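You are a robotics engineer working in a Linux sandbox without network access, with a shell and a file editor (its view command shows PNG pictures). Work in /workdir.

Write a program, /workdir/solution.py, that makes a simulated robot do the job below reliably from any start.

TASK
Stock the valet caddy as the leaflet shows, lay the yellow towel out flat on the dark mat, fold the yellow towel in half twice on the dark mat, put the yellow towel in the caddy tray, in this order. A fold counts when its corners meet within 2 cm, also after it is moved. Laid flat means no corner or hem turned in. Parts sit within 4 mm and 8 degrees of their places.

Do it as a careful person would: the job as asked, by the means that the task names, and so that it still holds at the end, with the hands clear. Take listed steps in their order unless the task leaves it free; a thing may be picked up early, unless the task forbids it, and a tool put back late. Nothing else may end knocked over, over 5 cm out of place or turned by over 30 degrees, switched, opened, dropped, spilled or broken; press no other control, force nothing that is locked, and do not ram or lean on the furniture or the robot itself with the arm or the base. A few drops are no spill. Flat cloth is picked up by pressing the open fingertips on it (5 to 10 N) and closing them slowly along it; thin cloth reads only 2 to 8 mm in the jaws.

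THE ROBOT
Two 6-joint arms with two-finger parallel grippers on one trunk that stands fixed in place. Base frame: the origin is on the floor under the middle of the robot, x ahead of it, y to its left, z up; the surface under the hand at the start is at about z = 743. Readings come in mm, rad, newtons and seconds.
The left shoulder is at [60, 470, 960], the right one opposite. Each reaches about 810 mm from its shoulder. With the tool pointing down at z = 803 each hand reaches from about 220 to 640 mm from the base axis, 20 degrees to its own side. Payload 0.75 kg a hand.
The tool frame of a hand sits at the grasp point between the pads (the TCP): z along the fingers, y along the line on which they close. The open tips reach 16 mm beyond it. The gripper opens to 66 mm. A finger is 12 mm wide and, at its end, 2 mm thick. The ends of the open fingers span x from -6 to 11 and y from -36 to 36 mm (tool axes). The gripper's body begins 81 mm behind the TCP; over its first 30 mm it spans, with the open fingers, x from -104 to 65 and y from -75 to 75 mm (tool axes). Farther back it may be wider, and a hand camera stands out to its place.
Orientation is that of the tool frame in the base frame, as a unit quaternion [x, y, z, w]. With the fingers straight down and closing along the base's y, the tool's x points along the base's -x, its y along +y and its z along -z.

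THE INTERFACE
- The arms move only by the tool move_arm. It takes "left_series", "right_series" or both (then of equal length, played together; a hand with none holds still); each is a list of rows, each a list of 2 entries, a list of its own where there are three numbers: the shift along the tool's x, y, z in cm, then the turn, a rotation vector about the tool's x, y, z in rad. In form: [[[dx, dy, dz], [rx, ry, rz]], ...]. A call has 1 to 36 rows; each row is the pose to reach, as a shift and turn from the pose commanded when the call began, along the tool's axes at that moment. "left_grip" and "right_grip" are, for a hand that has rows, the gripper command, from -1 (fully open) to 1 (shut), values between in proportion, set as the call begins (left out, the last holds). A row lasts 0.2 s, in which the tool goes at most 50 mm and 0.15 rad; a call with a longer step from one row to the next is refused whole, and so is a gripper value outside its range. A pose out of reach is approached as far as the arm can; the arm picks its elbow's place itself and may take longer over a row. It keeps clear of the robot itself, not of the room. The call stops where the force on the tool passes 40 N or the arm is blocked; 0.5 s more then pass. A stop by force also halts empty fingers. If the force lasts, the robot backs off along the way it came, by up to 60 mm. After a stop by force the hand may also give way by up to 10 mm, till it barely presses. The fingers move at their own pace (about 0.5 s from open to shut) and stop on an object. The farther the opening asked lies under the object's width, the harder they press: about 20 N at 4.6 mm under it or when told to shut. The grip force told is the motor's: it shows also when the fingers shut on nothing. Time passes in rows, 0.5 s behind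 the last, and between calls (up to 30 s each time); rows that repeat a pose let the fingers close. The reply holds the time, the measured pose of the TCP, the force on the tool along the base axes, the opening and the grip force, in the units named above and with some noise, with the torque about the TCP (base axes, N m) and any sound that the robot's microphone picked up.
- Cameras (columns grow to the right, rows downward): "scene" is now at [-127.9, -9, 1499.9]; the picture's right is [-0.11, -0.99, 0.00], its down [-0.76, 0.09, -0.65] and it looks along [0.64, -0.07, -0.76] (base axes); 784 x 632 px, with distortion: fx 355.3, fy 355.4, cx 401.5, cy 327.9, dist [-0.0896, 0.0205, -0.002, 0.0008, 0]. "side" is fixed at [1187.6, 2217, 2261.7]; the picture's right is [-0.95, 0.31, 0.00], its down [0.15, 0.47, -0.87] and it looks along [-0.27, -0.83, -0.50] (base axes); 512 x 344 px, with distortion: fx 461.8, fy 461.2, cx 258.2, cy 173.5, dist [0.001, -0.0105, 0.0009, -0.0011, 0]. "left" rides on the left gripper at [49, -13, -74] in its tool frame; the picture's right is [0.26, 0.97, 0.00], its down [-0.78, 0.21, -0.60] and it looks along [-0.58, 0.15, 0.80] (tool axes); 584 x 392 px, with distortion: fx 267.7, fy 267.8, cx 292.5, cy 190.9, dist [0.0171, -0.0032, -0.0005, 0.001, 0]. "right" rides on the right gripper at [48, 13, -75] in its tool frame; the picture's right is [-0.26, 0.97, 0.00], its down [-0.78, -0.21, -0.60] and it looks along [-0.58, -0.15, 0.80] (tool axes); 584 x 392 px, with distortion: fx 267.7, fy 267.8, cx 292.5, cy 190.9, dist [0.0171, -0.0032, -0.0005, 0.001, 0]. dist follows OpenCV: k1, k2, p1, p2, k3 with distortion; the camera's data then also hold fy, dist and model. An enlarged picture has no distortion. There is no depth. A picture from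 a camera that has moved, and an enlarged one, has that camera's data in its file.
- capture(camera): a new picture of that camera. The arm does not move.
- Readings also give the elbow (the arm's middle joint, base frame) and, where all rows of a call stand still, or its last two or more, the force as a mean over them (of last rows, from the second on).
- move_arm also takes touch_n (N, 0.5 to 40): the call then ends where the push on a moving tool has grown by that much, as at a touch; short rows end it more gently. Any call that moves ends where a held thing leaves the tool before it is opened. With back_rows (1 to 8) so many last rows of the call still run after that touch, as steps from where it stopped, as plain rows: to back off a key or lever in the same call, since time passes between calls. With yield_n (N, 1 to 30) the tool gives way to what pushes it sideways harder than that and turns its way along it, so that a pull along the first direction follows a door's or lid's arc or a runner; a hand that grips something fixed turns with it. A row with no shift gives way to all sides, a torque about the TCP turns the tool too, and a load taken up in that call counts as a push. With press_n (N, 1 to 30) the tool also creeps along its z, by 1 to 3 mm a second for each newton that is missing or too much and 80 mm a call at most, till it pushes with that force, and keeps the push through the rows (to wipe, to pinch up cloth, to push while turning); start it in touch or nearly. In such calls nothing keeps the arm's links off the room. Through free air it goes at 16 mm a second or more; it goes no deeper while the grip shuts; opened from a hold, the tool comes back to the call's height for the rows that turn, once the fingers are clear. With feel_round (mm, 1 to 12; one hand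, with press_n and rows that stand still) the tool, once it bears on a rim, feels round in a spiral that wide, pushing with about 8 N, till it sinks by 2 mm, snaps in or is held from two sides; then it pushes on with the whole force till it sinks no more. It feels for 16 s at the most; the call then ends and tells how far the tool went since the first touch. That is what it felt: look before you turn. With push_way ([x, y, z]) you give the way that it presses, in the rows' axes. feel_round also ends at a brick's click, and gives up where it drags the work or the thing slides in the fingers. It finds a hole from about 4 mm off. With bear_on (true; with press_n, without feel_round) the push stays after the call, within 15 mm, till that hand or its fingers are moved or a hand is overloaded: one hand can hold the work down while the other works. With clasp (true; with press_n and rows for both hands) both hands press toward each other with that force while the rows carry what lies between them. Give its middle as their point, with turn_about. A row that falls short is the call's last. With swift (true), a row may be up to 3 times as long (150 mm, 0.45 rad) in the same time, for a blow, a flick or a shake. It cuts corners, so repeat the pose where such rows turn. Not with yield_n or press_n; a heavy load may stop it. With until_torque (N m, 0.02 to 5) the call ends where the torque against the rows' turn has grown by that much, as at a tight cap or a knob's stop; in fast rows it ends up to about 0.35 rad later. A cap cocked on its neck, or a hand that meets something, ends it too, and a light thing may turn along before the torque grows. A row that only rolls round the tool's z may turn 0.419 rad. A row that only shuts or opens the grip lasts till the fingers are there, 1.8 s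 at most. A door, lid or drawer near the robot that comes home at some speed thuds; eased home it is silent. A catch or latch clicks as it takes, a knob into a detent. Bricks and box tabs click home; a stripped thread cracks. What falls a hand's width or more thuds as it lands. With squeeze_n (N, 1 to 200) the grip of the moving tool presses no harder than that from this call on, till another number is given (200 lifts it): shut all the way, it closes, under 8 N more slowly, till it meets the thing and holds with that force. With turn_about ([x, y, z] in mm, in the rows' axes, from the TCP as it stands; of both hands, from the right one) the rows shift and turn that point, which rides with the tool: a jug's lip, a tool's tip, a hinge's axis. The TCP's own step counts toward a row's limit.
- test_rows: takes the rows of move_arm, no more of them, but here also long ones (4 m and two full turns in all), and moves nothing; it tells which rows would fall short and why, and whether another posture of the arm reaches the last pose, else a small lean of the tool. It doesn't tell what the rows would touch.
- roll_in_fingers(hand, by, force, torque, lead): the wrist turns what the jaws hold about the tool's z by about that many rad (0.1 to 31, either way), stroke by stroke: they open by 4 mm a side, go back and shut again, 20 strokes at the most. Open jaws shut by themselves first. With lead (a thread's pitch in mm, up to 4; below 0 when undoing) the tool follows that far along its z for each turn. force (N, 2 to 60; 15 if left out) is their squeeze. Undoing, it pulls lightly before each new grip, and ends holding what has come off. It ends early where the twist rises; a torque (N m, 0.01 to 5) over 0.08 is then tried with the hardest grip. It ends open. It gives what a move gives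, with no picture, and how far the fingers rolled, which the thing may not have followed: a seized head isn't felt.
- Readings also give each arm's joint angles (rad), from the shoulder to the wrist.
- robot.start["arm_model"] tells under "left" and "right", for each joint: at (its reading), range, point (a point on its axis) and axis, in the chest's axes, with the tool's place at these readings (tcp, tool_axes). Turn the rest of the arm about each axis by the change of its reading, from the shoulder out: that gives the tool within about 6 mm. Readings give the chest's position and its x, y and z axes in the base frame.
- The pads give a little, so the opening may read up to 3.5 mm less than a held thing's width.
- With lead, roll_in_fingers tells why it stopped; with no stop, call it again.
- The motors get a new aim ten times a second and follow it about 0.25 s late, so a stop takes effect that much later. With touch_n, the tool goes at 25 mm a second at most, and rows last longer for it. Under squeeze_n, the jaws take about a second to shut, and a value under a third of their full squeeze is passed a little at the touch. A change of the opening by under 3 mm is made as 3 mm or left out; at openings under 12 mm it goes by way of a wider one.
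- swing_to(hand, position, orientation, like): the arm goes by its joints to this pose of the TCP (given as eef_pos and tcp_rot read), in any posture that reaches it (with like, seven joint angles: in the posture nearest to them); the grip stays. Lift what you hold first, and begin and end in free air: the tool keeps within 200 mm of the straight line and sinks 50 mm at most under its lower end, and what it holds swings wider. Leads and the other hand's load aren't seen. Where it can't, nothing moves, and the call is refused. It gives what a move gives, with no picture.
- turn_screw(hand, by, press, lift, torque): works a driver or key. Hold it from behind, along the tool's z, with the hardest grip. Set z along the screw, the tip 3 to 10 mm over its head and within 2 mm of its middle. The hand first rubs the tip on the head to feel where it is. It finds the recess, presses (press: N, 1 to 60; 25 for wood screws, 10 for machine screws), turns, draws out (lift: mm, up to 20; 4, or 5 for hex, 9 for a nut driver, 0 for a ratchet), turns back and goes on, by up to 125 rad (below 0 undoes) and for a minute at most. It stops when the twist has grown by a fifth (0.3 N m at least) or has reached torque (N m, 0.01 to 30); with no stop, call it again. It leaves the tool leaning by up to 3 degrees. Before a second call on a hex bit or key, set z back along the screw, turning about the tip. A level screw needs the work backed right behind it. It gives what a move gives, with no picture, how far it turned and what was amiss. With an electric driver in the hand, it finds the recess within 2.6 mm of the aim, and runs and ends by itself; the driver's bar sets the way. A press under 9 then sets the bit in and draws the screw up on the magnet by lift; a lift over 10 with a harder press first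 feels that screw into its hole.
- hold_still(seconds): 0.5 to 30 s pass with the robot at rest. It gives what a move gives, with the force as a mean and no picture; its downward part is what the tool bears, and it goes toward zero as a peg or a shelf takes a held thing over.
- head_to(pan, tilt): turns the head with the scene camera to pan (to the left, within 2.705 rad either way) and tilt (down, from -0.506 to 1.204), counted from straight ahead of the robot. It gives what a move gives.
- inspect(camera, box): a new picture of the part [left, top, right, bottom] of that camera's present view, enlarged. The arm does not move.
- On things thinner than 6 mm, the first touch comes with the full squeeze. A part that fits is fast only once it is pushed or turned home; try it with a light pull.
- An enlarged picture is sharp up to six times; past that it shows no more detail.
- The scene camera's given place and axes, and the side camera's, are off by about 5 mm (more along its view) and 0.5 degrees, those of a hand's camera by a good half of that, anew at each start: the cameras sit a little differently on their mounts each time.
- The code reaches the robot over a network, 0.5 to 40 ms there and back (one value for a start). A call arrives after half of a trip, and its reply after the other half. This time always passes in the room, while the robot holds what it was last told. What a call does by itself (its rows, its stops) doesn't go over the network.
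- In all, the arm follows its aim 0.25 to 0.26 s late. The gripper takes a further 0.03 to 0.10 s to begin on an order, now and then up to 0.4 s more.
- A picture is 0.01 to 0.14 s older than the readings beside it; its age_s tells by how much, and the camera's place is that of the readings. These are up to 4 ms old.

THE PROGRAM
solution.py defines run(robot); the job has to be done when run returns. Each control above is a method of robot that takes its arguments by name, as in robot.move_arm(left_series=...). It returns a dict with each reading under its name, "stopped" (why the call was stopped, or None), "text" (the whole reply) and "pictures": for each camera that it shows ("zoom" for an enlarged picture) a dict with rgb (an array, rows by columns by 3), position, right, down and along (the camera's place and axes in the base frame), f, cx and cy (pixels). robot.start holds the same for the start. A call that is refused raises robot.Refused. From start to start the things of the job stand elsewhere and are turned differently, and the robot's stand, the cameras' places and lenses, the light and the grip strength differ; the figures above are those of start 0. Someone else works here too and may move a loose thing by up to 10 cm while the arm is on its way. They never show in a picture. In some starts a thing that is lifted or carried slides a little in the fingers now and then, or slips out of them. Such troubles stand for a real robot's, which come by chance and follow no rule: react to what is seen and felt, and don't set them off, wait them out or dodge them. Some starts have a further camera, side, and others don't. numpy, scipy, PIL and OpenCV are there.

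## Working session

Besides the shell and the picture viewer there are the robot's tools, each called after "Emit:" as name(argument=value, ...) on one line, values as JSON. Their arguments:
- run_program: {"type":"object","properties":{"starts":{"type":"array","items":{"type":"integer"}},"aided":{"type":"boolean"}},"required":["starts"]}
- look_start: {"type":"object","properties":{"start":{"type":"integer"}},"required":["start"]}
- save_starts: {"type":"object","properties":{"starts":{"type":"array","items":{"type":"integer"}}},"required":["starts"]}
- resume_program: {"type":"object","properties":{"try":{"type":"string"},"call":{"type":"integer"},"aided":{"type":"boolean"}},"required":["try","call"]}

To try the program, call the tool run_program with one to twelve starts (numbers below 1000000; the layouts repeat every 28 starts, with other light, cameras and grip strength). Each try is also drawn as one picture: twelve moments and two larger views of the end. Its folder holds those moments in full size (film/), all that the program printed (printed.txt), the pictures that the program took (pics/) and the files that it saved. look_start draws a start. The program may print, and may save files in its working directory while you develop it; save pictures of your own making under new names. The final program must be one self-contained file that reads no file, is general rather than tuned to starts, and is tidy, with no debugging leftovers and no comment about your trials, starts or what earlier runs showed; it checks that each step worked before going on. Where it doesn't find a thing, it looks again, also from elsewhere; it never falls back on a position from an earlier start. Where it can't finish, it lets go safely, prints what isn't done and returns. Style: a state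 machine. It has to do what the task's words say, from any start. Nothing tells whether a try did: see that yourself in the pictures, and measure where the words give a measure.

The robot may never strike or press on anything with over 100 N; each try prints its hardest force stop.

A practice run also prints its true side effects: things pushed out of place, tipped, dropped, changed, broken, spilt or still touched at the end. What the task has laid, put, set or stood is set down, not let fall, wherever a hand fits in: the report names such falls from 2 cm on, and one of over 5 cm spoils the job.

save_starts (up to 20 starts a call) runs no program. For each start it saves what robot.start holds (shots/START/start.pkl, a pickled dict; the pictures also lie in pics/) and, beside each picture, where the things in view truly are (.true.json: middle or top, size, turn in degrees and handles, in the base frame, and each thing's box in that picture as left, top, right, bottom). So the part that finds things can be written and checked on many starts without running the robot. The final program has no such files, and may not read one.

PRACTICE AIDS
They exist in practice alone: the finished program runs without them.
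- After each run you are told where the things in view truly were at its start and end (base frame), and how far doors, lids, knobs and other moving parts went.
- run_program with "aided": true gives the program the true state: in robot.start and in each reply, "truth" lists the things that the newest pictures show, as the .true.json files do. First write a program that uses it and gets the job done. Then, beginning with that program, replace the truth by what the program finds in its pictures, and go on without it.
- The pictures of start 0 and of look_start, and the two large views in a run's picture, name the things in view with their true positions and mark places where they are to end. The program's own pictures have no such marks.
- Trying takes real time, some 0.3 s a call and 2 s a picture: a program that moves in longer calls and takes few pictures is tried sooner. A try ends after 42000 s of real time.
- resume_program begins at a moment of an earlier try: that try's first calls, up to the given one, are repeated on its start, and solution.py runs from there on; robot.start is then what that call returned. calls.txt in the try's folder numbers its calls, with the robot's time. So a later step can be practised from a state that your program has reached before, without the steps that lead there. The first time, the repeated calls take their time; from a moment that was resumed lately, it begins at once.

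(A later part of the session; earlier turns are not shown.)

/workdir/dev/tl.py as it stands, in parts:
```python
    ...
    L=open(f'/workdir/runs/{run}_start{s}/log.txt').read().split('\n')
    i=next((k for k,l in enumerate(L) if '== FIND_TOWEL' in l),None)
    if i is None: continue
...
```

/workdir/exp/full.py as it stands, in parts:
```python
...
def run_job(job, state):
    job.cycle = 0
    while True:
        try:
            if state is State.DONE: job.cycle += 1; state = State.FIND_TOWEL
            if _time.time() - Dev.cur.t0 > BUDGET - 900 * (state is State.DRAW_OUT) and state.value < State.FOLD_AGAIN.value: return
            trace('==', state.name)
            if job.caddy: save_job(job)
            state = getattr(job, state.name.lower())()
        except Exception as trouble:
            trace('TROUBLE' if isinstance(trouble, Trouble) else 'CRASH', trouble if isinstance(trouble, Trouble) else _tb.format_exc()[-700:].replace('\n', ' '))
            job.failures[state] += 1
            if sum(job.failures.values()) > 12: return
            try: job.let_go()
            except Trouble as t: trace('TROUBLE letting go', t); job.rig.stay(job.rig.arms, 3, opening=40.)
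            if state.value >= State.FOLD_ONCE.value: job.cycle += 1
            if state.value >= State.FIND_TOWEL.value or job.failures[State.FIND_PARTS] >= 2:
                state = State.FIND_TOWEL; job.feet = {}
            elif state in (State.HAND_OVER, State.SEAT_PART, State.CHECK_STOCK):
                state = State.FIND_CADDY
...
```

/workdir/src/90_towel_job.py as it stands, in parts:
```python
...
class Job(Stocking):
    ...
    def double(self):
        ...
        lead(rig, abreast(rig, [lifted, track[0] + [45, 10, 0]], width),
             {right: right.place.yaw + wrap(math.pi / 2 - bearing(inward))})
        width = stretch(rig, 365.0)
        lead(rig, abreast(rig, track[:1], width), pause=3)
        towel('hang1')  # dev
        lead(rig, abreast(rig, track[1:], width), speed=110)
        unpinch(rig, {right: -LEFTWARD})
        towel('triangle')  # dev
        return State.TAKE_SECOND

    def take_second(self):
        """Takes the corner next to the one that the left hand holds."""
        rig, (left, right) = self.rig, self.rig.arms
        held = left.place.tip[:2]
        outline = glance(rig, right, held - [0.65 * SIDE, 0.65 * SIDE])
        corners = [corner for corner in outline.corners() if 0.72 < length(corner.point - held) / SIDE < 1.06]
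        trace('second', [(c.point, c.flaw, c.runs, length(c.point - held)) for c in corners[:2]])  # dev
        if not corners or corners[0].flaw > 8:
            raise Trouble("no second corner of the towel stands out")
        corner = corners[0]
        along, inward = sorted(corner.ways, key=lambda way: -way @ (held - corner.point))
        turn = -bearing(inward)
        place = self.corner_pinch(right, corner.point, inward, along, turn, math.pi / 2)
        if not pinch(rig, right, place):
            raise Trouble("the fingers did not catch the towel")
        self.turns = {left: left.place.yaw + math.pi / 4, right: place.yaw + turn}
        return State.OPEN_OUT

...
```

Emit:
run_program(starts=[0,5,1,4,6,19,3,22,9,12,25,20], aided=true)

```text
start 0: the program ran to its end; ended at 1063 s after 628 calls; force stops 0; side effects: none; picture: runs/047_start0/film.png
truly, at the start (base frame, mm): valet caddy middle [484.0, -532.0, 760.0], turned 27.0 degrees; glass cleaner bottle middle [378.0, 299.0, 800.0], turned 156.0 degrees; wax bottle middle [512.0, 391.0, 800.0], turned -160.0 degrees; wheel cleaner bottle middle [388.0, 218.0, 800.0], turned -94.0 degrees; touch-up paint stick middle [352.0, 128.0, 782.0], turned 45.0 degrees; lacquer stick middle [385.0, 359.0, 782.0], turned -57.0 degrees; door seal stick middle [309.0, 306.0, 782.0], turned 166.0 degrees; lock oil stick middle [405.0, 160.0, 782.0], turned -21.0 degrees; yellow towel middle [598.0, 225.0, 760.0], its own corners [[612.0, 260.0, 741.0], [672.0, 174.0, 741.0], [700.0, 210.0, 757.0], [453.0, 243.0, 741.0]], 25% lying open; dark mat top [485.0, -110.0, 743.0], turned -90.0 degrees; caddy tray top [511.0, -585.0, 744.0], turned 27.0 degrees
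truly, at the end (base frame, mm): valet caddy middle [484.0, -532.0, 760.0], turned 27.0 degrees; glass cleaner bottle middle [364.0, -450.0, 808.0], turned 14.0 degrees; wax bottle middle [427.0, -419.0, 808.0], turned 96.0 degrees; wheel cleaner bottle middle [487.0, -388.0, 808.0], turned -77.0 degrees; touch-up paint stick middle [384.0, -506.0, 790.0], turned 32.0 degrees; lacquer stick middle [429.0, -484.0, 790.0], turned 136.0 degrees; door seal stick middle [476.0, -459.0, 790.0], turned 160.0 degrees; lock oil stick middle [520.0, -436.0, 790.0], turned 7.0 degrees; yellow towel middle [416.0, 2.0, 747.0], its own corners [[581.0, -141.0, 755.0], [281.0, -151.0, 744.0], [260.0, 144.0, 741.0], [527.0, 132.0, 744.0]], 82% lying open; dark mat top [485.0, -110.0, 743.0], turned -90.0 degrees; caddy tray top [511.0, -585.0, 744.0], turned 27.0 degrees

start 5: the program ran to its end; ended at 1419 s after 866 calls; force stops 2, the hardest at 40 N; side effects: none; picture: runs/047_start5/film.png
truly, at the start (base frame, mm): valet caddy middle [531.0, -583.0, 760.0], turned -31.0 degrees; glass cleaner bottle middle [467.0, 308.0, 800.0], turned -119.0 degrees; wax bottle middle [324.0, 342.0, 800.0], turned -11.0 degrees; wheel cleaner bottle middle [360.0, 181.0, 800.0], turned 109.0 degrees; touch-up paint stick middle [394.0, 265.0, 782.0], turned -8.0 degrees; lacquer stick middle [330.0, 115.0, 782.0], turned 87.0 degrees; door seal stick middle [343.0, 266.0, 782.0], turned 169.0 degrees; lock oil stick middle [389.0, 118.0, 782.0], turned 159.0 degrees; yellow towel middle [602.0, 248.0, 759.0], its own corners [[578.0, 275.0, 741.0], [691.0, 199.0, 759.0], [647.0, 211.0, 779.0], [491.0, 319.0, 748.0]], 28% lying open; dark mat top [485.0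, -160.0, 743.0], turned -90.0 degrees; caddy tray top [501.0, -634.0, 744.0], turned -31.0 degrees
truly, at the end (base frame, mm): valet caddy middle [531.0, -583.0, 760.0], turned -31.0 degrees; glass cleaner bottle middle [536.0, -439.0, 808.0], turned 128.0 degrees; wax bottle middle [596.0, -472.0, 808.0], turned -109.0 degrees; wheel cleaner bottle middle [654.0, -509.0, 808.0], turned 162.0 degrees; touch-up paint stick middle [500.0, -484.0, 790.0], turned -85.0 degrees; lacquer stick middle [544.0, -510.0, 790.0], turned 49.0 degrees; door seal stick middle [588.0, -537.0, 790.0], turned 92.0 degrees; lock oil stick middle [631.0, -563.0, 790.0], turned 141.0 degrees; yellow towel middle [367.0, -113.0, 747.0], its own corners [[289.0, 42.0, 744.0], [291.0, -268.0, 744.0], [310.0, -273.0, 746.0], [300.0, 36.0, 755.0]], 51% lying open; dark mat top [485.0, -160.0, 743.0], turned -90.0 degrees; caddy tray top [501.0, -634.0, 744.0], turned -31.0 degrees

start 1: the program ran to its end; ended at 1285 s after 766 calls; force stops 0; side effects: none; picture: runs/047_start1/film.png
truly, at the start (base frame, mm): valet caddy middle [439.0, -522.0, 760.0], turned 40.0 degrees; glass cleaner bottle middle [367.0, 435.0, 800.0], turned 121.0 degrees; wax bottle middle [318.0, 204.0, 800.0], turned -105.0 degrees; wheel cleaner bottle middle [328.0, 309.0, 800.0], turned -101.0 degrees; touch-up paint stick middle [248.0, 214.0, 782.0], turned -25.0 degrees; lacquer stick middle [327.0, 373.0, 782.0], turned 0.0 degrees; door seal stick middle [234.0, 355.0, 782.0], turned 169.0 degrees; lock oil stick middle [272.0, 308.0, 782.0], turned 165.0 degrees; yellow towel middle [555.0, 270.0, 762.0], its own corners [[553.0, 299.0, 741.0], [642.0, 264.0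, 749.0], [637.0, 253.0, 774.0], [411.0, 285.0, 743.0]], 24% lying open; dark mat top [435.0, -60.0, 743.0], turned -90.0 degrees; caddy tray top [477.0, -567.0, 744.0], turned 40.0 degrees
truly, at the end (base frame, mm): valet caddy middle [439.0, -522.0, 760.0], turned 40.0 degrees; glass cleaner bottle middle [307.0, -467.0, 808.0], turned -12.0 degrees; wax bottle middle [358.0, -425.0, 808.0], turned 105.0 degrees; wheel cleaner bottle middle [409.0, -380.0, 808.0], turned 59.0 degrees; touch-up paint stick middle [336.0, -519.0, 790.0], turned -2.0 degrees; lacquer stick middle [377.0, -485.0, 790.0], turned -152.0 degrees; door seal stick middle [416.0, -454.0, 790.0], turned 148.0 degrees; lock oil stick middle [455.0, -420.0, 790.0], turned -96.0 degrees; yellow towel middle [437.0, -19.0, 745.0], its own corners [[286.0, -172.0, 745.0], [586.0, -168.0, 744.0], [592.0, 134.0, 744.0], [293.0, 132.0, 744.0]], 97% lying open; dark mat top [435.0, -60.0, 743.0], turned -90.0 degrees; caddy tray top [477.0, -567.0, 744.0], turned 40.0 degrees; valet leaflet middle [801.0, -222.0, 873.0], turned -86.0 degrees

start 4: the program ran to its end; ended at 1519 s after 917 calls; force stops 0; side effects: none; picture: runs/047_start4/film.png
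truly, at the start (base frame, mm): valet caddy middle [420.0, -564.0, 760.0], turned -47.0 degrees; glass cleaner bottle middle [329.0, 307.0, 800.0], turned -85.0 degrees; wax bottle middle [303.0, 135.0, 800.0], turned -50.0 degrees; wheel cleaner bottle middle [309.0, 224.0, 800.0], turned -102.0 degrees; touch-up paint stick middle [435.0, 355.0, 782.0], turned 176.0 degrees; lacquer stick middle [310.0, 398.0, 782.0], turned 10.0 degrees; door seal stick middle [240.0, 232.0, 782.0], turned -13.0 degrees; lock oil stick middle [396.0, 410.0, 782.0], turned -148.0 degrees; yellow towel middle [501.0, 238.0, 758.0], its own corners [[481.0, 268.0, 742.0], [577.0, 173.0, 762.0], [555.0, 165.0, 769.0], [373.0, 314.0, 741.0]], 31% lying open; dark mat top [435.0, -110.0, 743.0], turned -90.0 degrees; caddy tray top [377.0, -605.0, 744.0], turned -47.0 degrees
truly, at the end (base frame, mm): valet caddy middle [420.0, -564.0, 760.0], turned -47.0 degrees; glass cleaner bottle middle [466.0, -428.0, 808.0], turned 164.0 degrees; wax bottle middle [512.0, -478.0, 808.0], turned 140.0 degrees; wheel cleaner bottle middle [560.0, -527.0, 808.0], turned -161.0 degrees; touch-up paint stick middle [417.0, -462.0, 790.0], turned 104.0 degrees; lacquer stick middle [452.0, -499.0, 790.0], turned -61.0 degrees; door seal stick middle [488.0, -536.0, 790.0], turned -75.0 degrees; lock oil stick middle [522.0, -573.0, 790.0], turned -173.0 degrees; yellow towel middle [431.0, -66.0, 745.0], its own corners [[582.0, 91.0, 754.0], [583.0, -219.0, 757.0], [278.0, -213.0, 746.0], [299.0, 84.0, 744.0]], 94% lying open; dark mat top [435.0, -110.0, 743.0], turned -90.0 degrees; caddy tray top [377.0, -605.0, 744.0], turned -47.0 degrees

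start 6: the program ran to its end; ended at 1194 s after 730 calls; force stops 0; side effects: none; picture: runs/047_start6/film.png
truly, at the start (base frame, mm): valet caddy middle [467.0, -399.0, 760.0], turned -69.0 degrees; glass cleaner bottle middle [425.0, 508.0, 800.0], turned -137.0 degrees; wax bottle middle [380.0, 303.0, 800.0], turned -114.0 degrees; wheel cleaner bottle middle [337.0, 534.0, 800.0], turned 111.0 degrees; touch-up paint stick middle [298.0, 329.0, 782.0], turned 84.0 degrees; lacquer stick middle [251.0, 454.0, 782.0], turned -164.0 degrees; door seal stick middle [250.0, 288.0, 782.0], turned 157.0 degrees; lock oil stick middle [332.0, 416.0, 782.0], turned 85.0 degrees; yellow towel middle [593.0, 409.0, 760.0], its own corners [[589.0, 421.0, 743.0], [666.0, 361.0, 750.0], [615.0, 404.0, 771.0], [452.0, 466.0, 741.0]], 27% lying open; dark mat top [435.0, 40.0, 743.0], turned -90.0 degrees; caddy tray top [411.0, -420.0, 744.0], turned -69.0 degrees; valet leaflet middle [758.0, -6.0, 873.0], turned -88.0 degrees
truly, at the end (base frame, mm): valet caddy middle [467.0, -399.0, 760.0], turned -69.0 degrees; glass cleaner bottle middle [561.0, -290.0, 808.0], turned -62.0 degrees; wax bottle middle [586.0, -354.0, 808.0], turned 160.0 degrees; wheel cleaner bottle middle [609.0, -418.0, 808.0], turned 50.0 degrees; touch-up paint stick middle [504.0, -304.0, 790.0], turned 36.0 degrees; lacquer stick middle [523.0, -351.0, 790.0], turned 125.0 degrees; door seal stick middle [539.0, -398.0, 790.0], turned -156.0 degrees; lock oil stick middle [556.0, -447.0, 790.0], turned 31.0 degrees; yellow towel middle [361.0, 78.0, 746.0], its own corners [[288.0, 231.0, 744.0], [295.0, -65.0, 756.0], [284.0, -68.0, 759.0], [295.0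, 231.0, 750.0]], 49% lying open; dark mat top [435.0, 40.0, 743.0], turned -90.0 degrees; caddy tray top [411.0, -420.0, 744.0], turned -69.0 degrees

start 19: the program ran to its end; ended at 1027 s after 615 calls; force stops 0; side effects: none; picture: runs/047_start19/film.png
truly, at the start (base frame, mm): valet caddy middle [394.0, -407.0, 760.0], turned 88.0 degrees; glass cleaner bottle middle [368.0, 267.0, 800.0], turned -125.0 degrees; wax bottle middle [517.0, 468.0, 800.0], turned -104.0 degrees; wheel cleaner bottle middle [398.0, 511.0, 800.0], turned -166.0 degrees; touch-up paint stick middle [316.0, 440.0, 782.0], turned 60.0 degrees; lacquer stick middle [269.0, 238.0, 782.0], turned -70.0 degrees; door seal stick middle [329.0, 363.0, 782.0], turned -35.0 degrees; lock oil stick middle [248.0, 300.0, 782.0], turned -169.0 degrees; yellow towel middle [554.0, 319.0, 761.0], its own corners [[557.0, 332.0, 741.0], [646.0, 289.0, 757.0], [552.0, 248.0, 761.0], [417.0, 368.0, 741.0]], 29% lying open; dark mat top [435.0, -10.0, 743.0], turned -90.0 degrees; caddy tray top [453.0, -408.0, 744.0], turned 88.0 degrees
truly, at the end (base frame, mm): valet caddy middle [394.0, -407.0, 760.0], turned 88.0 degrees; glass cleaner bottle middle [265.0, -472.0, 808.0], turned -175.0 degrees; wax bottle middle [267.0, -404.0, 808.0], turned 149.0 degrees; wheel cleaner bottle middle [268.0, -336.0, 808.0], turned 4.0 degrees; touch-up paint stick middle [323.0, -481.0, 790.0], turned 71.0 degrees; lacquer stick middle [326.0, -430.0, 790.0], turned -126.0 degrees; door seal stick middle [327.0, -378.0, 790.0], turned -114.0 degrees; lock oil stick middle [327.0, -328.0, 790.0], turned -83.0 degrees; yellow towel middle [301.0, 203.0, 753.0], its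 own corners [[325.0, 93.0, 744.0], [349.0, 296.0, 753.0], [353.0, 247.0, 741.0], [290.0, 21.0, 744.0]], 43% lying open; dark mat top [435.0, -10.0, 743.0], turned -90.0 degrees; caddy tray top [453.0, -408.0, 744.0], turned 88.0 degrees

start 3: the program ran to its end; ended at 1253 s after 763 calls; force stops 0; side effects: none; picture: runs/047_start3/film.png
truly, at the start (base frame, mm): valet caddy middle [388.0, -419.0, 760.0], turned -96.0 degrees; glass cleaner bottle middle [223.0, 265.0, 800.0], turned 141.0 degrees; wax bottle middle [310.0, 257.0, 800.0], turned -130.0 degrees; wheel cleaner bottle middle [218.0, 481.0, 800.0], turned -55.0 degrees; touch-up paint stick middle [288.0, 331.0, 782.0], turned -143.0 degrees; lacquer stick middle [192.0, 346.0, 782.0], turned 170.0 degrees; door seal stick middle [320.0, 520.0, 782.0], turned -83.0 degrees; lock oil stick middle [383.0, 431.0, 782.0], turned 105.0 degrees; yellow towel middle [491.0, 307.0, 760.0], its own corners [[504.0, 342.0, 741.0], [582.0, 278.0, 774.0], [580.0, 320.0, 769.0], [343.0, 269.0, 742.0]], 28% lying open; dark mat top [385.0, -10.0, 743.0], turned -90.0 degrees; caddy tray top [329.0, -413.0, 744.0], turned -96.0 degrees
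truly, at the end (base frame, mm): valet caddy middle [388.0, -419.0, 760.0], turned -96.0 degrees; glass cleaner bottle middle [522.0, -363.0, 808.0], turned -41.0 degrees; wax bottle middle [514.0, -431.0, 808.0], turned 164.0 degrees; wheel cleaner bottle middle [508.0, -498.0, 808.0], turned -112.0 degrees; touch-up paint stick middle [463.0, -350.0, 790.0], turned 110.0 degrees; lacquer stick middle [458.0, -401.0, 790.0], turned -128.0 degrees; door seal stick middle [454.0, -451.0, 790.0], turned 128.0 degrees; lock oil stick middle [448.0, -502.0, 790.0], turned -18.0 degrees; yellow towel middle [352.0, -39.0, 748.0], its own corners [[297.0, 118.0, 744.0], [293.0, -194.0, 744.0], [255.0, -188.0, 748.0], [317.0, 109.0, 750.0]], 47% lying open; dark mat top [385.0, -10.0, 743.0], turned -90.0 degrees; caddy tray top [329.0, -413.0, 744.0], turned -96.0 degrees; valet leaflet middle [777.0, -117.0, 873.0], turned -90.0 degrees

start 22: the program ran to its end; ended at 1164 s after 705 calls; force stops 0; side effects: none; picture: runs/047_start22/film.png
truly, at the start (base frame, mm): valet caddy middle [368.0, -381.0, 760.0], turned 96.0 degrees; glass cleaner bottle middle [381.0, 509.0, 800.0], turned -90.0 degrees; wax bottle middle [316.0, 302.0, 800.0], turned -78.0 degrees; wheel cleaner bottle middle [267.0, 369.0, 800.0], turned -158.0 degrees; touch-up paint stick middle [245.0, 478.0, 782.0], turned 22.0 degrees; lacquer stick middle [320.0, 549.0, 782.0], turned 67.0 degrees; door seal stick middle [235.0, 297.0, 782.0], turned -115.0 degrees; lock oil stick middle [242.0, 551.0, 782.0], turned 16.0 degrees; yellow towel middle [487.0, 389.0, 760.0], its own corners [[457.0, 408.0, 742.0], [575.0, 330.0, 754.0], [560.0, 341.0, 775.0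], [354.0, 404.0, 742.0]], 23% lying open; dark mat top [385.0, 40.0, 743.0], turned -90.0 degrees; caddy tray top [427.0, -375.0, 744.0], turned 96.0 degrees; valet leaflet middle [733.0, -43.0, 873.0], turned -95.0 degrees
truly, at the end (base frame, mm): valet caddy middle [368.0, -381.0, 760.0], turned 96.0 degrees; glass cleaner bottle middle [249.0, -461.0, 808.0], turned -95.0 degrees; wax bottle middle [240.0, -395.0, 808.0], turned -179.0 degrees; wheel cleaner bottle middle [234.0, -327.0, 808.0], turned 21.0 degrees; touch-up paint stick middle [308.0, -464.0, 790.0], turned -93.0 degrees; lacquer stick middle [302.0, -413.0, 790.0], turned -75.0 degrees; door seal stick middle [296.0, -363.0, 790.0], turned -54.0 degrees; lock oil stick middle [293.0, -312.0, 790.0], turned -87.0 degrees; yellow towel middle [356.0, 84.0, 748.0], its own corners [[291.0, 230.0, 744.0], [289.0, -71.0, 745.0], [295.0, -66.0, 752.0], [283.0, 239.0, 756.0]], 47% lying open; dark mat top [385.0, 40.0, 743.0], turned -90.0 degrees; caddy tray top [427.0, -375.0, 744.0], turned 96.0 degrees

start 9: the program ran to its end; ended at 1462 s after 870 calls; force stops 0; side effects: none; picture: runs/047_start9/film.png
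truly, at the start (base frame, mm): valet caddy middle [474.0, -373.0, 760.0], turned -56.0 degrees; glass cleaner bottle middle [313.0, 474.0, 800.0], turned -174.0 degrees; wax bottle middle [374.0, 313.0, 800.0], turned -97.0 degrees; wheel cleaner bottle middle [336.0, 559.0, 800.0], turned -101.0 degrees; touch-up paint stick middle [274.0, 347.0, 782.0], turned -16.0 degrees; lacquer stick middle [297.0, 295.0, 782.0], turned -86.0 degrees; door seal stick middle [486.0, 538.0, 782.0], turned -131.0 degrees; lock oil stick middle [337.0, 399.0, 782.0], turned 142.0 degrees; yellow towel middle [581.0, 369.0, 763.0], its own corners [[580.0, 399.0, 741.0], [660.0, 349.0, 741.0], [656.0, 371.0, 770.0], [440.0, 388.0, 743.0]], 24% lying open; dark mat top [435.0, 40.0, 743.0], turned -90.0 degrees; caddy tray top [425.0, -406.0, 744.0], turned -56.0 degrees
truly, at the end (base frame, mm): valet caddy middle [474.0, -373.0, 760.0], turned -56.0 degrees; glass cleaner bottle middle [540.0, -246.0, 808.0], turned -26.0 degrees; wax bottle middle [578.0, -302.0, 808.0], turned -179.0 degrees; wheel cleaner bottle middle [618.0, -358.0, 808.0], turned -151.0 degrees; touch-up paint stick middle [487.0, -271.0, 790.0], turned -57.0 degrees; lacquer stick middle [517.0, -314.0, 790.0], turned -119.0 degrees; door seal stick middle [544.0, -356.0, 790.0], turned 108.0 degrees; lock oil stick middle [573.0, -398.0, 790.0], turned 61.0 degrees; yellow towel middle [361.0, 70.0, 747.0], its own corners [[293.0, 216.0, 757.0], [282.0, 221.0, 753.0], [294.0, -88.0, 747.0], [294.0, -81.0, 751.0]], 49% lying open; dark mat top [435.0, 40.0, 743.0], turned -90.0 degrees; caddy tray top [425.0, -406.0, 744.0], turned -56.0 degrees

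start 12: the program ran to its end; ended at 1224 s after 747 calls; force stops 0; side effects: none; picture: runs/047_start12/film.png
truly, at the start (base frame, mm): valet caddy middle [402.0, -473.0, 760.0], turned -39.0 degrees; glass cleaner bottle middle [254.0, 250.0, 800.0], turned -56.0 degrees; wax bottle middle [371.0, 210.0, 800.0], turned -97.0 degrees; wheel cleaner bottle middle [263.0, 426.0, 800.0], turned 154.0 degrees; touch-up paint stick middle [235.0, 361.0, 782.0], turned 161.0 degrees; lacquer stick middle [261.0, 180.0, 782.0], turned 65.0 degrees; door seal stick middle [488.0, 434.0, 782.0], turned -55.0 degrees; lock oil stick middle [323.0, 308.0, 782.0], turned 12.0 degrees; yellow towel middle [526.0, 283.0, 758.0], its own corners [[506.0, 312.0, 742.0], [609.0, 226.0, 760.0], [596.0, 243.0, 778.0], [374.0, 334.0, 741.0]], 30% lying open; dark mat top [435.0, -60.0, 743.0], turned -90.0 degrees; caddy tray top [365.0, -519.0, 744.0], turned -39.0 degrees
truly, at the end (base frame, mm): valet caddy middle [402.0, -473.0, 760.0], turned -39.0 degrees; glass cleaner bottle middle [427.0, -330.0, 808.0], turned -151.0 degrees; wax bottle middle [482.0, -374.0, 808.0], turned 175.0 degrees; wheel cleaner bottle middle [535.0, -415.0, 808.0], turned 108.0 degrees; touch-up paint stick middle [385.0, -371.0, 790.0], turned 54.0 degrees; lacquer stick middle [426.0, -403.0, 790.0], turned 117.0 degrees; door seal stick middle [465.0, -435.0, 790.0], turned -157.0 degrees; lock oil stick middle [505.0, -467.0, 790.0], turned -29.0 degrees; yellow towel middle [357.0, -52.0, 746.0], its own corners [[268.0, 105.0, 744.0], [278.0, -196.0, 745.0], [317.0, -213.0, 744.0], [275.0, 91.0, 750.0]], 52% lying open; dark mat top [435.0, -60.0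, 743.0], turned -90.0 degrees; caddy tray top [365.0, -519.0, 744.0], turned -39.0 degrees

start 25: the program ran to its end; ended at 1287 s after 798 calls; force stops 0; side effects: none; picture: runs/047_start25/film.png
truly, at the start (base frame, mm): valet caddy middle [513.0, -365.0, 760.0], turned -12.0 degrees; glass cleaner bottle middle [269.0, 479.0, 800.0], turned -76.0 degrees; wax bottle middle [342.0, 296.0, 800.0], turned -97.0 degrees; wheel cleaner bottle middle [330.0, 376.0, 800.0], turned -14.0 degrees; touch-up paint stick middle [415.0, 500.0, 782.0], turned -47.0 degrees; lacquer stick middle [256.0, 340.0, 782.0], turned -54.0 degrees; door seal stick middle [331.0, 453.0, 782.0], turned 34.0 degrees; lock oil stick middle [273.0, 421.0, 782.0], turned -161.0 degrees; yellow towel middle [552.0, 447.0, 755.0], its own corners [[557.0, 467.0, 741.0], [617.0, 397.0, 741.0], [540.0, 395.0, 753.0], [470.0, 579.0, 741.0]], 29% lying open; dark mat top [435.0, 40.0, 743.0], turned -90.0 degrees; caddy tray top [501.0, -423.0, 744.0], turned -12.0 degrees
truly, at the end (base frame, mm): valet caddy middle [513.0, -365.0, 760.0], turned -12.0 degrees; glass cleaner bottle middle [471.0, -227.0, 808.0], turned -130.0 degrees; wax bottle middle [539.0, -241.0, 808.0], turned 67.0 degrees; wheel cleaner bottle middle [606.0, -255.0, 808.0], turned -84.0 degrees; touch-up paint stick middle [452.0, -284.0, 790.0], turned -146.0 degrees; lacquer stick middle [502.0, -293.0, 790.0], turned 38.0 degrees; door seal stick middle [552.0, -303.0, 790.0], turned -10.0 degrees; lock oil stick middle [602.0, -313.0, 790.0], turned 176.0 degrees; yellow towel middle [524.0, -427.0, 764.0], its own corners [[425.0, -471.0, 747.0], [426.0, -462.0, 746.0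], [418.0, -478.0, 761.0], [517.0, -344.0, 745.0]], 22% lying open; dark mat top [435.0, 40.0, 743.0], turned -90.0 degrees; caddy tray top [501.0, -423.0, 744.0], turned -12.0 degrees

start 20: the program ran to its end; ended at 1276 s after 798 calls; force stops 0; side effects: none; picture: runs/047_start20/film.png
truly, at the start (base frame, mm): valet caddy middle [442.0, -457.0, 760.0], turned -96.0 degrees; glass cleaner bottle middle [334.0, 312.0, 800.0], turned -152.0 degrees; wax bottle middle [422.0, 144.0, 800.0], turned -100.0 degrees; wheel cleaner bottle middle [424.0, 393.0, 800.0], turned -161.0 degrees; touch-up paint stick middle [341.0, 148.0, 782.0], turned 133.0 degrees; lacquer stick middle [357.0, 252.0, 782.0], turned 65.0 degrees; door seal stick middle [359.0, 421.0, 782.0], turned -88.0 degrees; lock oil stick middle [314.0, 201.0, 782.0], turned -76.0 degrees; yellow towel middle [632.0, 224.0, 761.0], its own corners [[600.0, 220.0, 742.0], [721.0, 210.0, 750.0], [721.0, 235.0, 778.0], [493.0, 199.0, 741.0]], 24% lying open; dark mat top [485.0, -110.0, 743.0], turned -90.0 degrees; caddy tray top [383.0, -451.0, 744.0], turned -96.0 degrees
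truly, at the end (base frame, mm): valet caddy middle [442.0, -457.0, 760.0], turned -96.0 degrees; glass cleaner bottle middle [576.0, -402.0, 808.0], turned 50.0 degrees; wax bottle middle [570.0, -469.0, 808.0], turned 179.0 degrees; wheel cleaner bottle middle [562.0, -538.0, 808.0], turned 150.0 degrees; touch-up paint stick middle [519.0, -388.0, 790.0], turned 48.0 degrees; lacquer stick middle [513.0, -439.0, 790.0], turned 2.0 degrees; door seal stick middle [507.0, -489.0, 790.0], turned 157.0 degrees; lock oil stick middle [502.0, -540.0, 790.0], turned -100.0 degrees; yellow towel middle [411.0, -409.0, 764.0], its own corners [[450.0, -320.0, 783.0], [404.0, -382.0, 745.0], [325.0, -529.0, 749.0], [314.0, -520.0, 747.0]], 26% lying open; dark mat top [485.0, -110.0, 743.0], turned -90.0 degrees; caddy tray top [383.0, -451.0, 744.0], turned -96.0 degrees; valet leaflet middle [798.0, -309.0, 873.0], turned -107.0 degrees
```

```bash
cd /workdir && cp -r src src_047 && python3 dev/tl.py 047 | sed 's/VARIANT //; s/FIND_TOWEL/FT/g; s/DRAW_OUT/DO/g; s/TAKE_SECOND/TS/g; s/OPEN_OUT/OO/g; s/ top [0-9]*//g; s/ area [0-9.]*//g'
```

```text
===== 0 [482.7,-109.2]
351:FT open 0.25 z[741,741,757,741] 358:DO 371:DOUBLE 402:TS 416:OO 
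439:FT open 0.76 z[745,750,741,747] M0.05 [-22,-35.3,-14.6,-74.2] rag 12.60 449:DO 463:DOUBLE 496:TS 509:OO 
527:FT open 0.49 z[744,776,741,741] 536:DO 550:DOUBLE 583:TS 597:OO 
618:FT open 0.82 z[755,744,741,744] M0.07 [-56.5,-43.8,-14.3,-16.7] rag 36.67
===== 1 [433.0,-54.8]
342:FT open 0.24 z[741,749,774,743] M0.47 [-65.7,-91.6,-234,-161.6] rag 51.08 349:DO 362:DOUBLE 391:TS TROUBLE the hands would meet 
397:FT open 0.47 z[744,750,744,762] M-0.14 [-47,-208.7,215.1,271.8] rag 147.40 403:DO 416:DOUBLE 448:TS TROUBLE no second corner of the towel stands out 
454:FT open 0.49 z[741,744,755,748] M0.05 [-27.3,-279.3,65.1,206.4] rag 85.75 460:DO 473:DOUBLE 504:TS 518:OO 
538:FT open 0.81 z[749,744,753,746] M0.07 [-44.2,-48.1,-23.6,-10.7] rag 30.34 547:DO 562:DOUBLE 593:TS 606:OO 
628:FT open 0.89 z[745,744,744,744] M-0.03 [-4.4,-9.3,-49.3,-5.2] rag 12.84 642:SPREAD 
675:FT open 0.93 z[744,744,746,744] M0.06 [-12,-7,-12.9,-2.7] rag 20.18 683:SMOOTH 
722:FT open 0.93 z[744,744,744,744] M0.06 [-11.4,0.3,-10.2,-15.7] rag 15.77 M0.06 [-11.4,0.3,-10.2,-15.7] rag 15.77 729:SPREAD 
760:FT open 0.97 z[745,744,744,744] M0 [1.8,-1.3,-11.7,-6.4] rag 18.67
===== 3 [387.9,-9.9]
375:FT open 0.28 z[741,774,769,742] 380:DO 393:DOUBLE 425:TS 439:OO 
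460:FT open 0.85 z[744,744,744,746] M0.05 [-25.8,-12.3,-14.3,-48] rag 17.24 M0.05 [-25.8,-12.3,-14.3,-48] rag 17.24 470:SPREAD 
503:FT open 0.93 z[747,745,744,747] M0.01 [-13.9,-6.1,-21.2,-6.9] rag 23.19 515:SMOOTH 
553:FT open 0.95 z[755,744,744,747] M0.01 [-3.2,-0.4,-19.8,-15.8] rag 7.96 M0.01 [-3.2,-0.4,-19.8,-15.8] rag 7.96 565:SPREAD 
597:FT open 0.98 z[754,749,746,746] M-0.04 [-8.7,1.4,-6.4,-4.9] rag 7.34 611:SPREAD 
642:FT open 0.94 z[754,749,744,744] M0 [-4.3,-1.8,-21.2,0.3] rag 11 654:SMOOTH 
692:FT open 0.96 z[754,744,744,744] M0.01 [-1,2.9,-19.9,-6.8] rag 7.10 M0.01 [-1,2.9,-19.9,-6.8] rag 7.10 M0.01 [-1,2.9,-19.9,-6.8] rag 7.10 
704:FOLD_ONCE FOLD hung [309,424,276,291,409,301] 267.39 [29.5,-31.4] [27.7,27.9] FOLD rough [312,309,23,39,304,303] M-0.04 [-41.7,3,14.5,3.8] rag 10.75 TROUBLE the first fold is not even 
753:FT open 0.47 z[744,744,748,750] M-0.03 [-198.1,1.6,-143.6,2.8] rag 11.05
===== 4 [433.7,-112.5]
353:FT open 0.32 z[742,762,769,741] M0.19 [-99.5,-138.3,-135.8,-131] rag 42.64 358:DO 371:DOUBLE 404:TS 417:OO 
436:FT open 0.94 z[746,760,744,741] M0.06 [-10.5,-20.4,-15.4,6.1] rag 26.61 449:SPREAD 
483:FT open 0.96 z[761,760,744,746] M-0 [-3.8,-3.6,-11.2,4.9] rag 20.25 498:SMOOTH 
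536:FT open 0.96 z[751,755,744,746] M-0 [-1.9,-2.1,-11.8,2.6] rag 9.52 M-0 [-1.9,-2.1,-11.8,2.6] rag 9.52 
547:FOLD_ONCE FOLD hung [303,433,297,305,417,298] 277.89 [28.3,-25.4] [29.2,25.6] FOLD rough [305,306,16,17,299,300] M0.01 [2.8,-2.3,-14.5,0.5] rag 7.46 M0 [3.3,-5.1,-13.5,0.3] rag 10.12 FOLD1 [307,305,15,16,307,305] 
646:FOLD_AGAIN TROUBLE the right hand does not reach the towel 
647:FT open 0.50 z[744,744,752,747] M0 [-153.9,-4.8,-170.4,0.5] rag 9.47 655:DO 668:DOUBLE 698:TS 711:OO 
733:FT open 0.92 z[755,761,744,741] M0.09 [-32.4,-2.8,-13.2,-4] rag 14.22 742:SPREAD 
774:FT open 0.95 z[761,762,744,745] M-0.02 [-8.5,2.2,-5.7,-1.6] rag 18.62 787:SMOOTH 
825:FT open 0.96 z[754,755,744,745] M-0.02 [-6.1,6.3,-6.1,-10.1] rag 10.47 M-0.02 [-6.1,6.3,-6.1,-10.1] rag 10.47 834:SPREAD 
865:FT open 0.95 z[754,757,747,744] M-0.02 [-13.8,4.2,-12.7,-2.5] rag 9.52 880:SMOOTH
===== 5 [478.9,-160.1]
359:FT open 0.29 z[741,759,779,741] M0.18 [-119.5,-150.7,-156.3,-136.8] rag 27.74 364:DO 377:DOUBLE 409:TS TROUBLE no second corner of the towel stands out 
415:FT open 0.33 z[744,746,746,741] M-0.11 [-92.9,-204.4,-92.5,148.9] rag 62.11 424:DO 438:DOUBLE 468:TS 482:OO 
502:FT open 0.72 z[747,745,744,743] M-0.08 [-58.4,-46.9,-1.3,-87.4] rag 34.71 512:DO 525:DOUBLE 561:TS 575:OO 
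595:FT open 0.95 z[750,747,744,747] M0.07 [-16.7,-8.1,-4.7,-8.4] rag 8.73 604:SPREAD 
636:FT open 0.93 z[752,748,744,750] M-0.02 [7.3,-21.2,-29.1,-4.1] rag 21.11 644:SMOOTH 
682:FT open 0.93 z[754,748,744,749] M0.01 [1.4,-15.3,-22,-3.4] rag 17.68 M0.01 [1.4,-15.3,-22,-3.4] rag 17.68 687:SPREAD 
719:FT open 0.97 z[755,748,748,750] M-0.05 [7.2,0.9,-20.2,-4.1] rag 7.67 729:SMOOTH 
767:FT open 0.97 z[755,748,752,749] M-0.05 [1.3,-7.4,-13.9,-0.3] rag 11.59 M-0.05 [1.3,-7.4,-13.9,-0.3] rag 11.59 M-0.05 [1.3,-7.4,-13.9,-0.3] rag 11.59 
772:FOLD_ONCE FOLD hung [304,435,312,306,440,316] 274.02 [27.3,-24.4] [31.6,26.8] FOLD rough [310,318,14,24,307,315] M0 [-5.4,7.9,-0.5,-4.6] rag 13.16 FOLD1 [310,318,14,24,307,315] 
822:FOLD_AGAIN ! move_arm stopped in row 6 (right hand): the force on the tool passed its limit at 40 N (the readings are from after the stop); the commanded pose is ! move_arm stopped in row 5 (left hand): the force on the tool passed its limit at 40 N (the readings are from after the stop); the commanded pose is  FOLD hung [310,316,17,20,304,309] 110.43 [28.9,26.7] [30.3,-25.8] FOLD rough [310,316,17,20,304,309] M0.01 [-3.9,164.8,0.4,150.4] rag 13.15 TROUBLE the second fold is not even
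===== 6 [435.6,41.9]
377:FT open 0.27 z[743,750,771,741] M-0.17 [-93.4,-222.3,-88.1,-137.5] rag 47.42 382:DO 395:DOUBLE 428:TS 442:OO 
463:FT open 0.94 z[745,746,744,744] M0.02 [-23.1,-3.3,-11.5,-2.7] rag 7.11 M0.02 [-23.1,-3.3,-11.5,-2.7] rag 7.11 473:SPREAD 
506:FT open 0.95 z[758,744,744,744] M0.03 [-7.9,-0.7,-23.8,-1.2] rag 7.55 515:SMOOTH 
554:FT open 0.96 z[755,744,744,744] M0.03 [-11.2,4.9,-13.8,-12.6] rag 7.70 M0.03 [-11.2,4.9,-13.8,-12.6] rag 7.70 566:SPREAD 
598:FT open 0.97 z[749,744,744,745] M-0 [-15.4,-1.1,-10.4,-4.5] rag 5.51 610:SMOOTH 
649:FT open 0.97 z[749,744,744,744] M0.01 [-16.5,-6.5,-9.7,-1] rag 5.63 M0.01 [-16.5,-6.5,-9.7,-1] rag 5.63 M0.01 [-16.5,-6.5,-9.7,-1] rag 5.63 
661:FOLD_ONCE FOLD hung [310,428,298,290,422,304] 272.81 [29.2,-25.4] [29.9,27.4] FOLD rough [310,298,11,13,313,301] M-0.01 [-5.6,6.7,-7.5,-2.8] rag 9 FOLD1 [310,298,11,13,313,301] 
711:FOLD_AGAIN TROUBLE the left hand does not reach the towel 
724:FT open 0.49 z[744,756,759,750] M-0.02 [-162.8,-3.3,-161.3,0.8] rag 7.92
===== 9 [431.2,37.0]
356:FT open 0.24 z[741,741,770,743] M-0.47 [-196.7,-164.4,-69.1,-154] rag 30.17 361:DO 374:DOUBLE TROUBLE the towel is not held by a corner 
380:FT open 0.40 z[768,745,747,747] M-0.45 [-71.5,48,-79,-102.2] rag 62.44 386:DO 399:DOUBLE 430:TS 444:OO 
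467:FT open 0.97 z[755,747,752,750] M0.01 [-2.8,1.1,-7.8,-2.9] rag 5.81 M0.01 [-2.8,1.1,-7.8,-2.9] rag 5.81 
479:FOLD_ONCE FOLD hung [315,437,311,288,426,306] 280.20 [29.6,-27] [28.7,25] FOLD rough [312,303,27,16,321,312] M0 [11.5,13.8,-32.4,-4.4] rag 12.74 TROUBLE the first fold is not even 
528:FT open 0.47 z[760,745,744,744] M0 [-146.3,12.9,-189.1,-5.3] rag 13.73 535:DO 550:DOUBLE 576:TS 589:OO 
613:FT open 0.98 z[744,744,748,748] M-0.04 [-1.2,1.6,-2.8,-6.8] rag 12.68 M-0.04 [-1.2,1.6,-2.8,-6.8] rag 12.68 625:SPREAD 
657:FT open 0.97 z[758,744,748,766] M-0.04 [-3.8,-4.4,-6.1,-2.2] rag 9.85 669:SMOOTH 
707:FT open 0.96 z[750,744,748,755] M-0.04 [-4.8,-14.1,-5.1,2.9] rag 10.20 M-0.04 [-4.8,-14.1,-5.1,2.9] rag 10.20 719:SPREAD 
754:FT open 0.98 z[752,744,744,749] M0.01 [7.7,-2.2,-14.7,-0.2] rag 11.71 760:SMOOTH 
799:FT open 0.98 z[752,746,744,749] M0.01 [6,-2.4,-16.1,-3.1] rag 12.37 M0.01 [6,-2.4,-16.1,-3.1] rag 12.37 M0.01 [6,-2.4,-16.1,-3.1] rag 12.37 
811:FOLD_ONCE FOLD hung [312,427,291,310,420,287] 261.36 [28.8,-32.1] [31.6,27.4] FOLD rough [13,304,297,309,302,8] M0.04 [-0.8,-0.5,-13.3,6.4] rag 5.46 FOLD1 [13,304,297,309,302,8] 
860:FOLD_AGAIN TROUBLE the left hand does not reach the towel 
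861:FT open 0.49 z[757,753,747,751] M0.03 [-157.4,-0.4,-170.8,5.8] rag 5.76
===== 12 [435.4,-58.6]
356:FT open 0.30 z[742,760,778,741] 363:DO 376:DOUBLE 408:TS 421:OO 
445:FT open 0.98 z[743,747,744,744] M0.05 [-3.8,-0.4,-3.7,-12.4] rag 5.18 459:SPREAD 
493:FT open 0.97 z[759,752,744,744] M0.03 [-3.6,2.2,-10.4,0.6] rag 21.17 501:SMOOTH 
541:FT open 0.98 z[755,746,744,744] M0.03 [-6.3,5,-3.9,-8.1] rag 17.31 M0.03 [-6.3,5,-3.9,-8.1] rag 17.31 552:SPREAD 
584:FT open 0.97 z[756,753,744,744] M0 [-8.6,-2.3,-2.8,0.1] rag 11.59 597:SMOOTH 
636:FT open 0.96 z[756,753,744,744] M0 [-3.5,-8.9,-8.6,3.4] rag 12.19 M0 [-3.5,-8.9,-8.6,3.4] rag 12.19 M0 [-3.5,-8.9,-8.6,3.4] rag 12.19 
645:FOLD_ONCE FOLD hung [295,442,310,311,426,313] 274.79 [29.5,-25.9] [29.3,24.9] FOLD rough [298,325,17,44,285,311] M0.03 [-6.2,9.7,17.5,1.7] rag 23.27 M0.04 [-2.2,5.5,18.5,5.6] rag 15.97 FOLD1 [301,322,17,43,287,307] 
740:FOLD_AGAIN TROUBLE the right hand does not reach the towel 
741:FT open 0.52 z[744,745,744,750] M0.03 [-160.9,3.8,-136.6,7.3] rag 15.69
===== 19 [435.0,-14.8]
357:FT open 0.29 z[741,757,761,741] 364:DO 377:DOUBLE 409:TS 422:OO 
441:FT open 0.98 z[752,752,748,744] M0.03 [-8,0.1,-4.1,-6.7] rag 7.15 M0.03 [-8,0.1,-4.1,-6.7] rag 7.15 
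451:FOLD_ONCE FOLD hung [298,439,289,309,421,322] 281.98 [28.7,-25.4] [29.3,26.2] FOLD rough [312,333,23,31,289,310] M0.01 [-5.3,17.1,1.4,-5.1] rag 26.17 FOLD1 [312,333,23,31,289,310] 
501:FOLD_AGAIN TROUBLE the right hand does not reach the towel 
502:FT open 0.51 z[744,744,746,746] M0.01 [-162.1,15.8,-155.9,-5.5] rag 26.16 511:DO 526:DOUBLE TROUBLE the towel is not held by a corner 
532:FT open 0.29 z[746,744,746,741] M0.09 [-223.7,-95.7,-161.2,45.9] rag 53.17 538:DO 553:DOUBLE TROUBLE the towel is not held by a corner 
559:FT open 0.29 z[744,754,741,744] M-0.08 [-217.2,-19.2,-227.4,5.5] rag 20.10 565:DO 578:DOUBLE TROUBLE the towel is not held by a corner 
584:FT open 0.36 z[741,744,745,755] M0.34 [-147.5,-85.4,-204.3,6.3] rag 27.38 590:DO 603:DOUBLE TROUBLE the towel is not held by a corner 
609:FT open 0.43 z[744,753,741,744] M-0.46 [-113.8,10.8,-128.9,-33.1] rag 59.25
===== 20 [494.9,-107.7]
368:FT open 0.24 z[742,750,778,741] 373:DO 386:DOUBLE 423:TS 436:OO 
453:FT open 0.93 z[747,747,744,742] M-0 [2.4,-6.1,-46.3,-7.8] rag 10.93 465:SPREAD 
499:FT open 0.97 z[762,746,744,744] M0.01 [-1.2,-0,-14.2,-3] rag 10.39 507:SPREAD 
538:FT open 0.96 z[757,745,748,746] M-0.01 [-10.4,-0.6,-14.7,-3.3] rag 6.73 550:SMOOTH 
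588:FT open 0.96 z[757,745,744,744] M-0.02 [-8.1,-6,-16.7,-0.4] rag 8.73 M-0.02 [-8.1,-6,-16.7,-0.4] rag 8.73 M-0.02 [-8.1,-6,-16.7,-0.4] rag 8.73 
599:FOLD_ONCE FOLD hung [305,426,285,292,421,316] 270.55 [30.2,-26.9] [29.2,25.3] FOLD rough [309,316,10,8,303,310] M0 [-4.79,0.6,-2.57,0.52] rag 10.29 M-0 [-4.26,-3.26,-2.62,1.45] rag 5.98 FOLD1 [309,316,7,11,302,309] 
692:FOLD_AGAIN FOLD hung [255,268,170,83,333,306] 96.49 [28.5,29.4] [30.4,-25.6] FOLD rough [106,132,130,98,85,15] M0.18 [14.1,1.1,-9.4,27] rag 14.09 M0.17 [15.6,4.8,-14.9,26.1] rag 15.79 FOLD2 [107,133,133,98,90,10] 
759:STOW stow 0 FOLD held [104,124,127,98,97,6] 2.80 FOLD hung [102,201,197,200,194,5] 3.10 FOLD in [81,232,236,168,170,6] 784:CHECK_TRAY TRAY [[-134.2,46.4],[-68.2,6.4],[85.6,-58.5],[77.7,-70.3]] [86,246,245,167,165,14] M-0.10 [14.5,47.1,-21.2,35.3] rag 46.26 TROUBLE the towel does not lie folded in the tray 
793:FT open 0.26 z[783,745,749,747] M-0.08 [-151.4,-108.2,-180.8,-130.1] rag 43.25
===== 22 [387.0,43.4]
363:FT open 0.23 z[742,754,775,742] M-0.41 [-199,-156.3,-61.2,-184.4] rag 32.78 370:DO 383:DOUBLE 415:TS 429:OO 
449:FT open 0.90 z[755,744,744,745] M0.03 [-18.1,2.2,-14.5,-36.8] rag 26.42 M0.03 [-18.1,2.2,-14.5,-36.8] rag 26.42 464:SPREAD 
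496:FT open 0.96 z[756,744,745,754] M-0.01 [-10.3,1,-16.5,-5.5] rag 4.86 508:SPREAD 
539:FT open 0.97 z[755,744,746,756] M-0.03 [0.1,3.6,-18.6,-6] rag 10.21 551:SPREAD 
585:FT open 0.98 z[747,744,744,755] M-0 [-5.2,0.9,-10.4,-0.5] rag 9.43 597:SMOOTH 
635:FT open 0.97 z[750,744,744,755] M-0 [-1.1,6.1,-12.5,-10.9] rag 8.84 M-0 [-1.1,6.1,-12.5,-10.9] rag 8.84 
647:FOLD_ONCE FOLD hung [301,424,297,287,421,310] 285.35 [29.2,-25.3] [28.7,25.2] FOLD rough [301,296,17,10,310,305] M-0.01 [11.4,10.3,-42.6,2.1] rag 13.09 TROUBLE the first fold is not even 
699:FT open 0.47 z[744,745,752,756] M0 [-146.8,10,-198.3,3.8] rag 11.32
===== 25 [435.3,43.4]
362:FT open 0.29 z[741,741,753,741] 369:DO 382:DOUBLE 415:TS 429:OO 
450:FT open 0.99 z[751,757,745,744] M0.03 [-5.3,0.5,1.6,-6.6] rag 12.05 M0.03 [-5.3,0.5,1.6,-6.6] rag 12.05 458:SPREAD 
489:FT open 0.96 z[750,757,746,744] M-0.03 [-9.1,-0.3,-12.3,-6.7] rag 13.66 499:SMOOTH 
538:FT open 0.95 z[750,757,744,744] M-0.02 [-5.4,-12.5,-17.1,0.3] rag 13.71 M-0.02 [-5.4,-12.5,-17.1,0.3] rag 13.71 550:SPREAD 
584:FT open 0.99 z[755,763,745,744] M0 [-3.1,-1.3,-8.2,0.5] rag 6.46 590:SMOOTH 
629:FT open 0.98 z[749,755,745,744] M-0.01 [-2.8,-1.6,-8,-5] rag 6.16 M-0.01 [-2.8,-1.6,-8,-5] rag 6.16 
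641:FOLD_ONCE FOLD hung [301,432,291,291,418,319] 280.92 [28.6,-25.1] [28.4,24.2] FOLD rough [296,297,27,7,313,314] M0.01 [0.7,16.6,-6.2,-4.2] rag 23.57 FOLD1 [296,297,27,7,313,314] 
692:FOLD_AGAIN FOLD hung [290,302,26,18,299,310] 102.44 [28.2,-28.7] [29.4,27.3] FOLD rough [23,30,9,16,15,25] M0.03 [5.1,-3.5,-7.8,2.9] rag 9.77 M-0.02 [6.4,16.9,-5.2,2.6] rag 22.40 FOLD2 [13,10,14,14,9,18] 
760:STOW stow 0 FOLD held [8,24,14,25,7,30] 2.70 FOLD hung [7,22,254,25,251,276] 2.70 FOLD in [5,24,161,26,157,157] 784:CHECK_TRAY TRAY [[-65.8,-66],[-66.6,-57],[-71.3,-74.3],[-0.6,76.6]] [9,17,157,23,149,167] M-0.75 [-17,72.7,-43.3,21.3] rag 27.69 TROUBLE the towel does not lie folded in the tray 
793:FT open 0.22 z[747,746,761,745]
```

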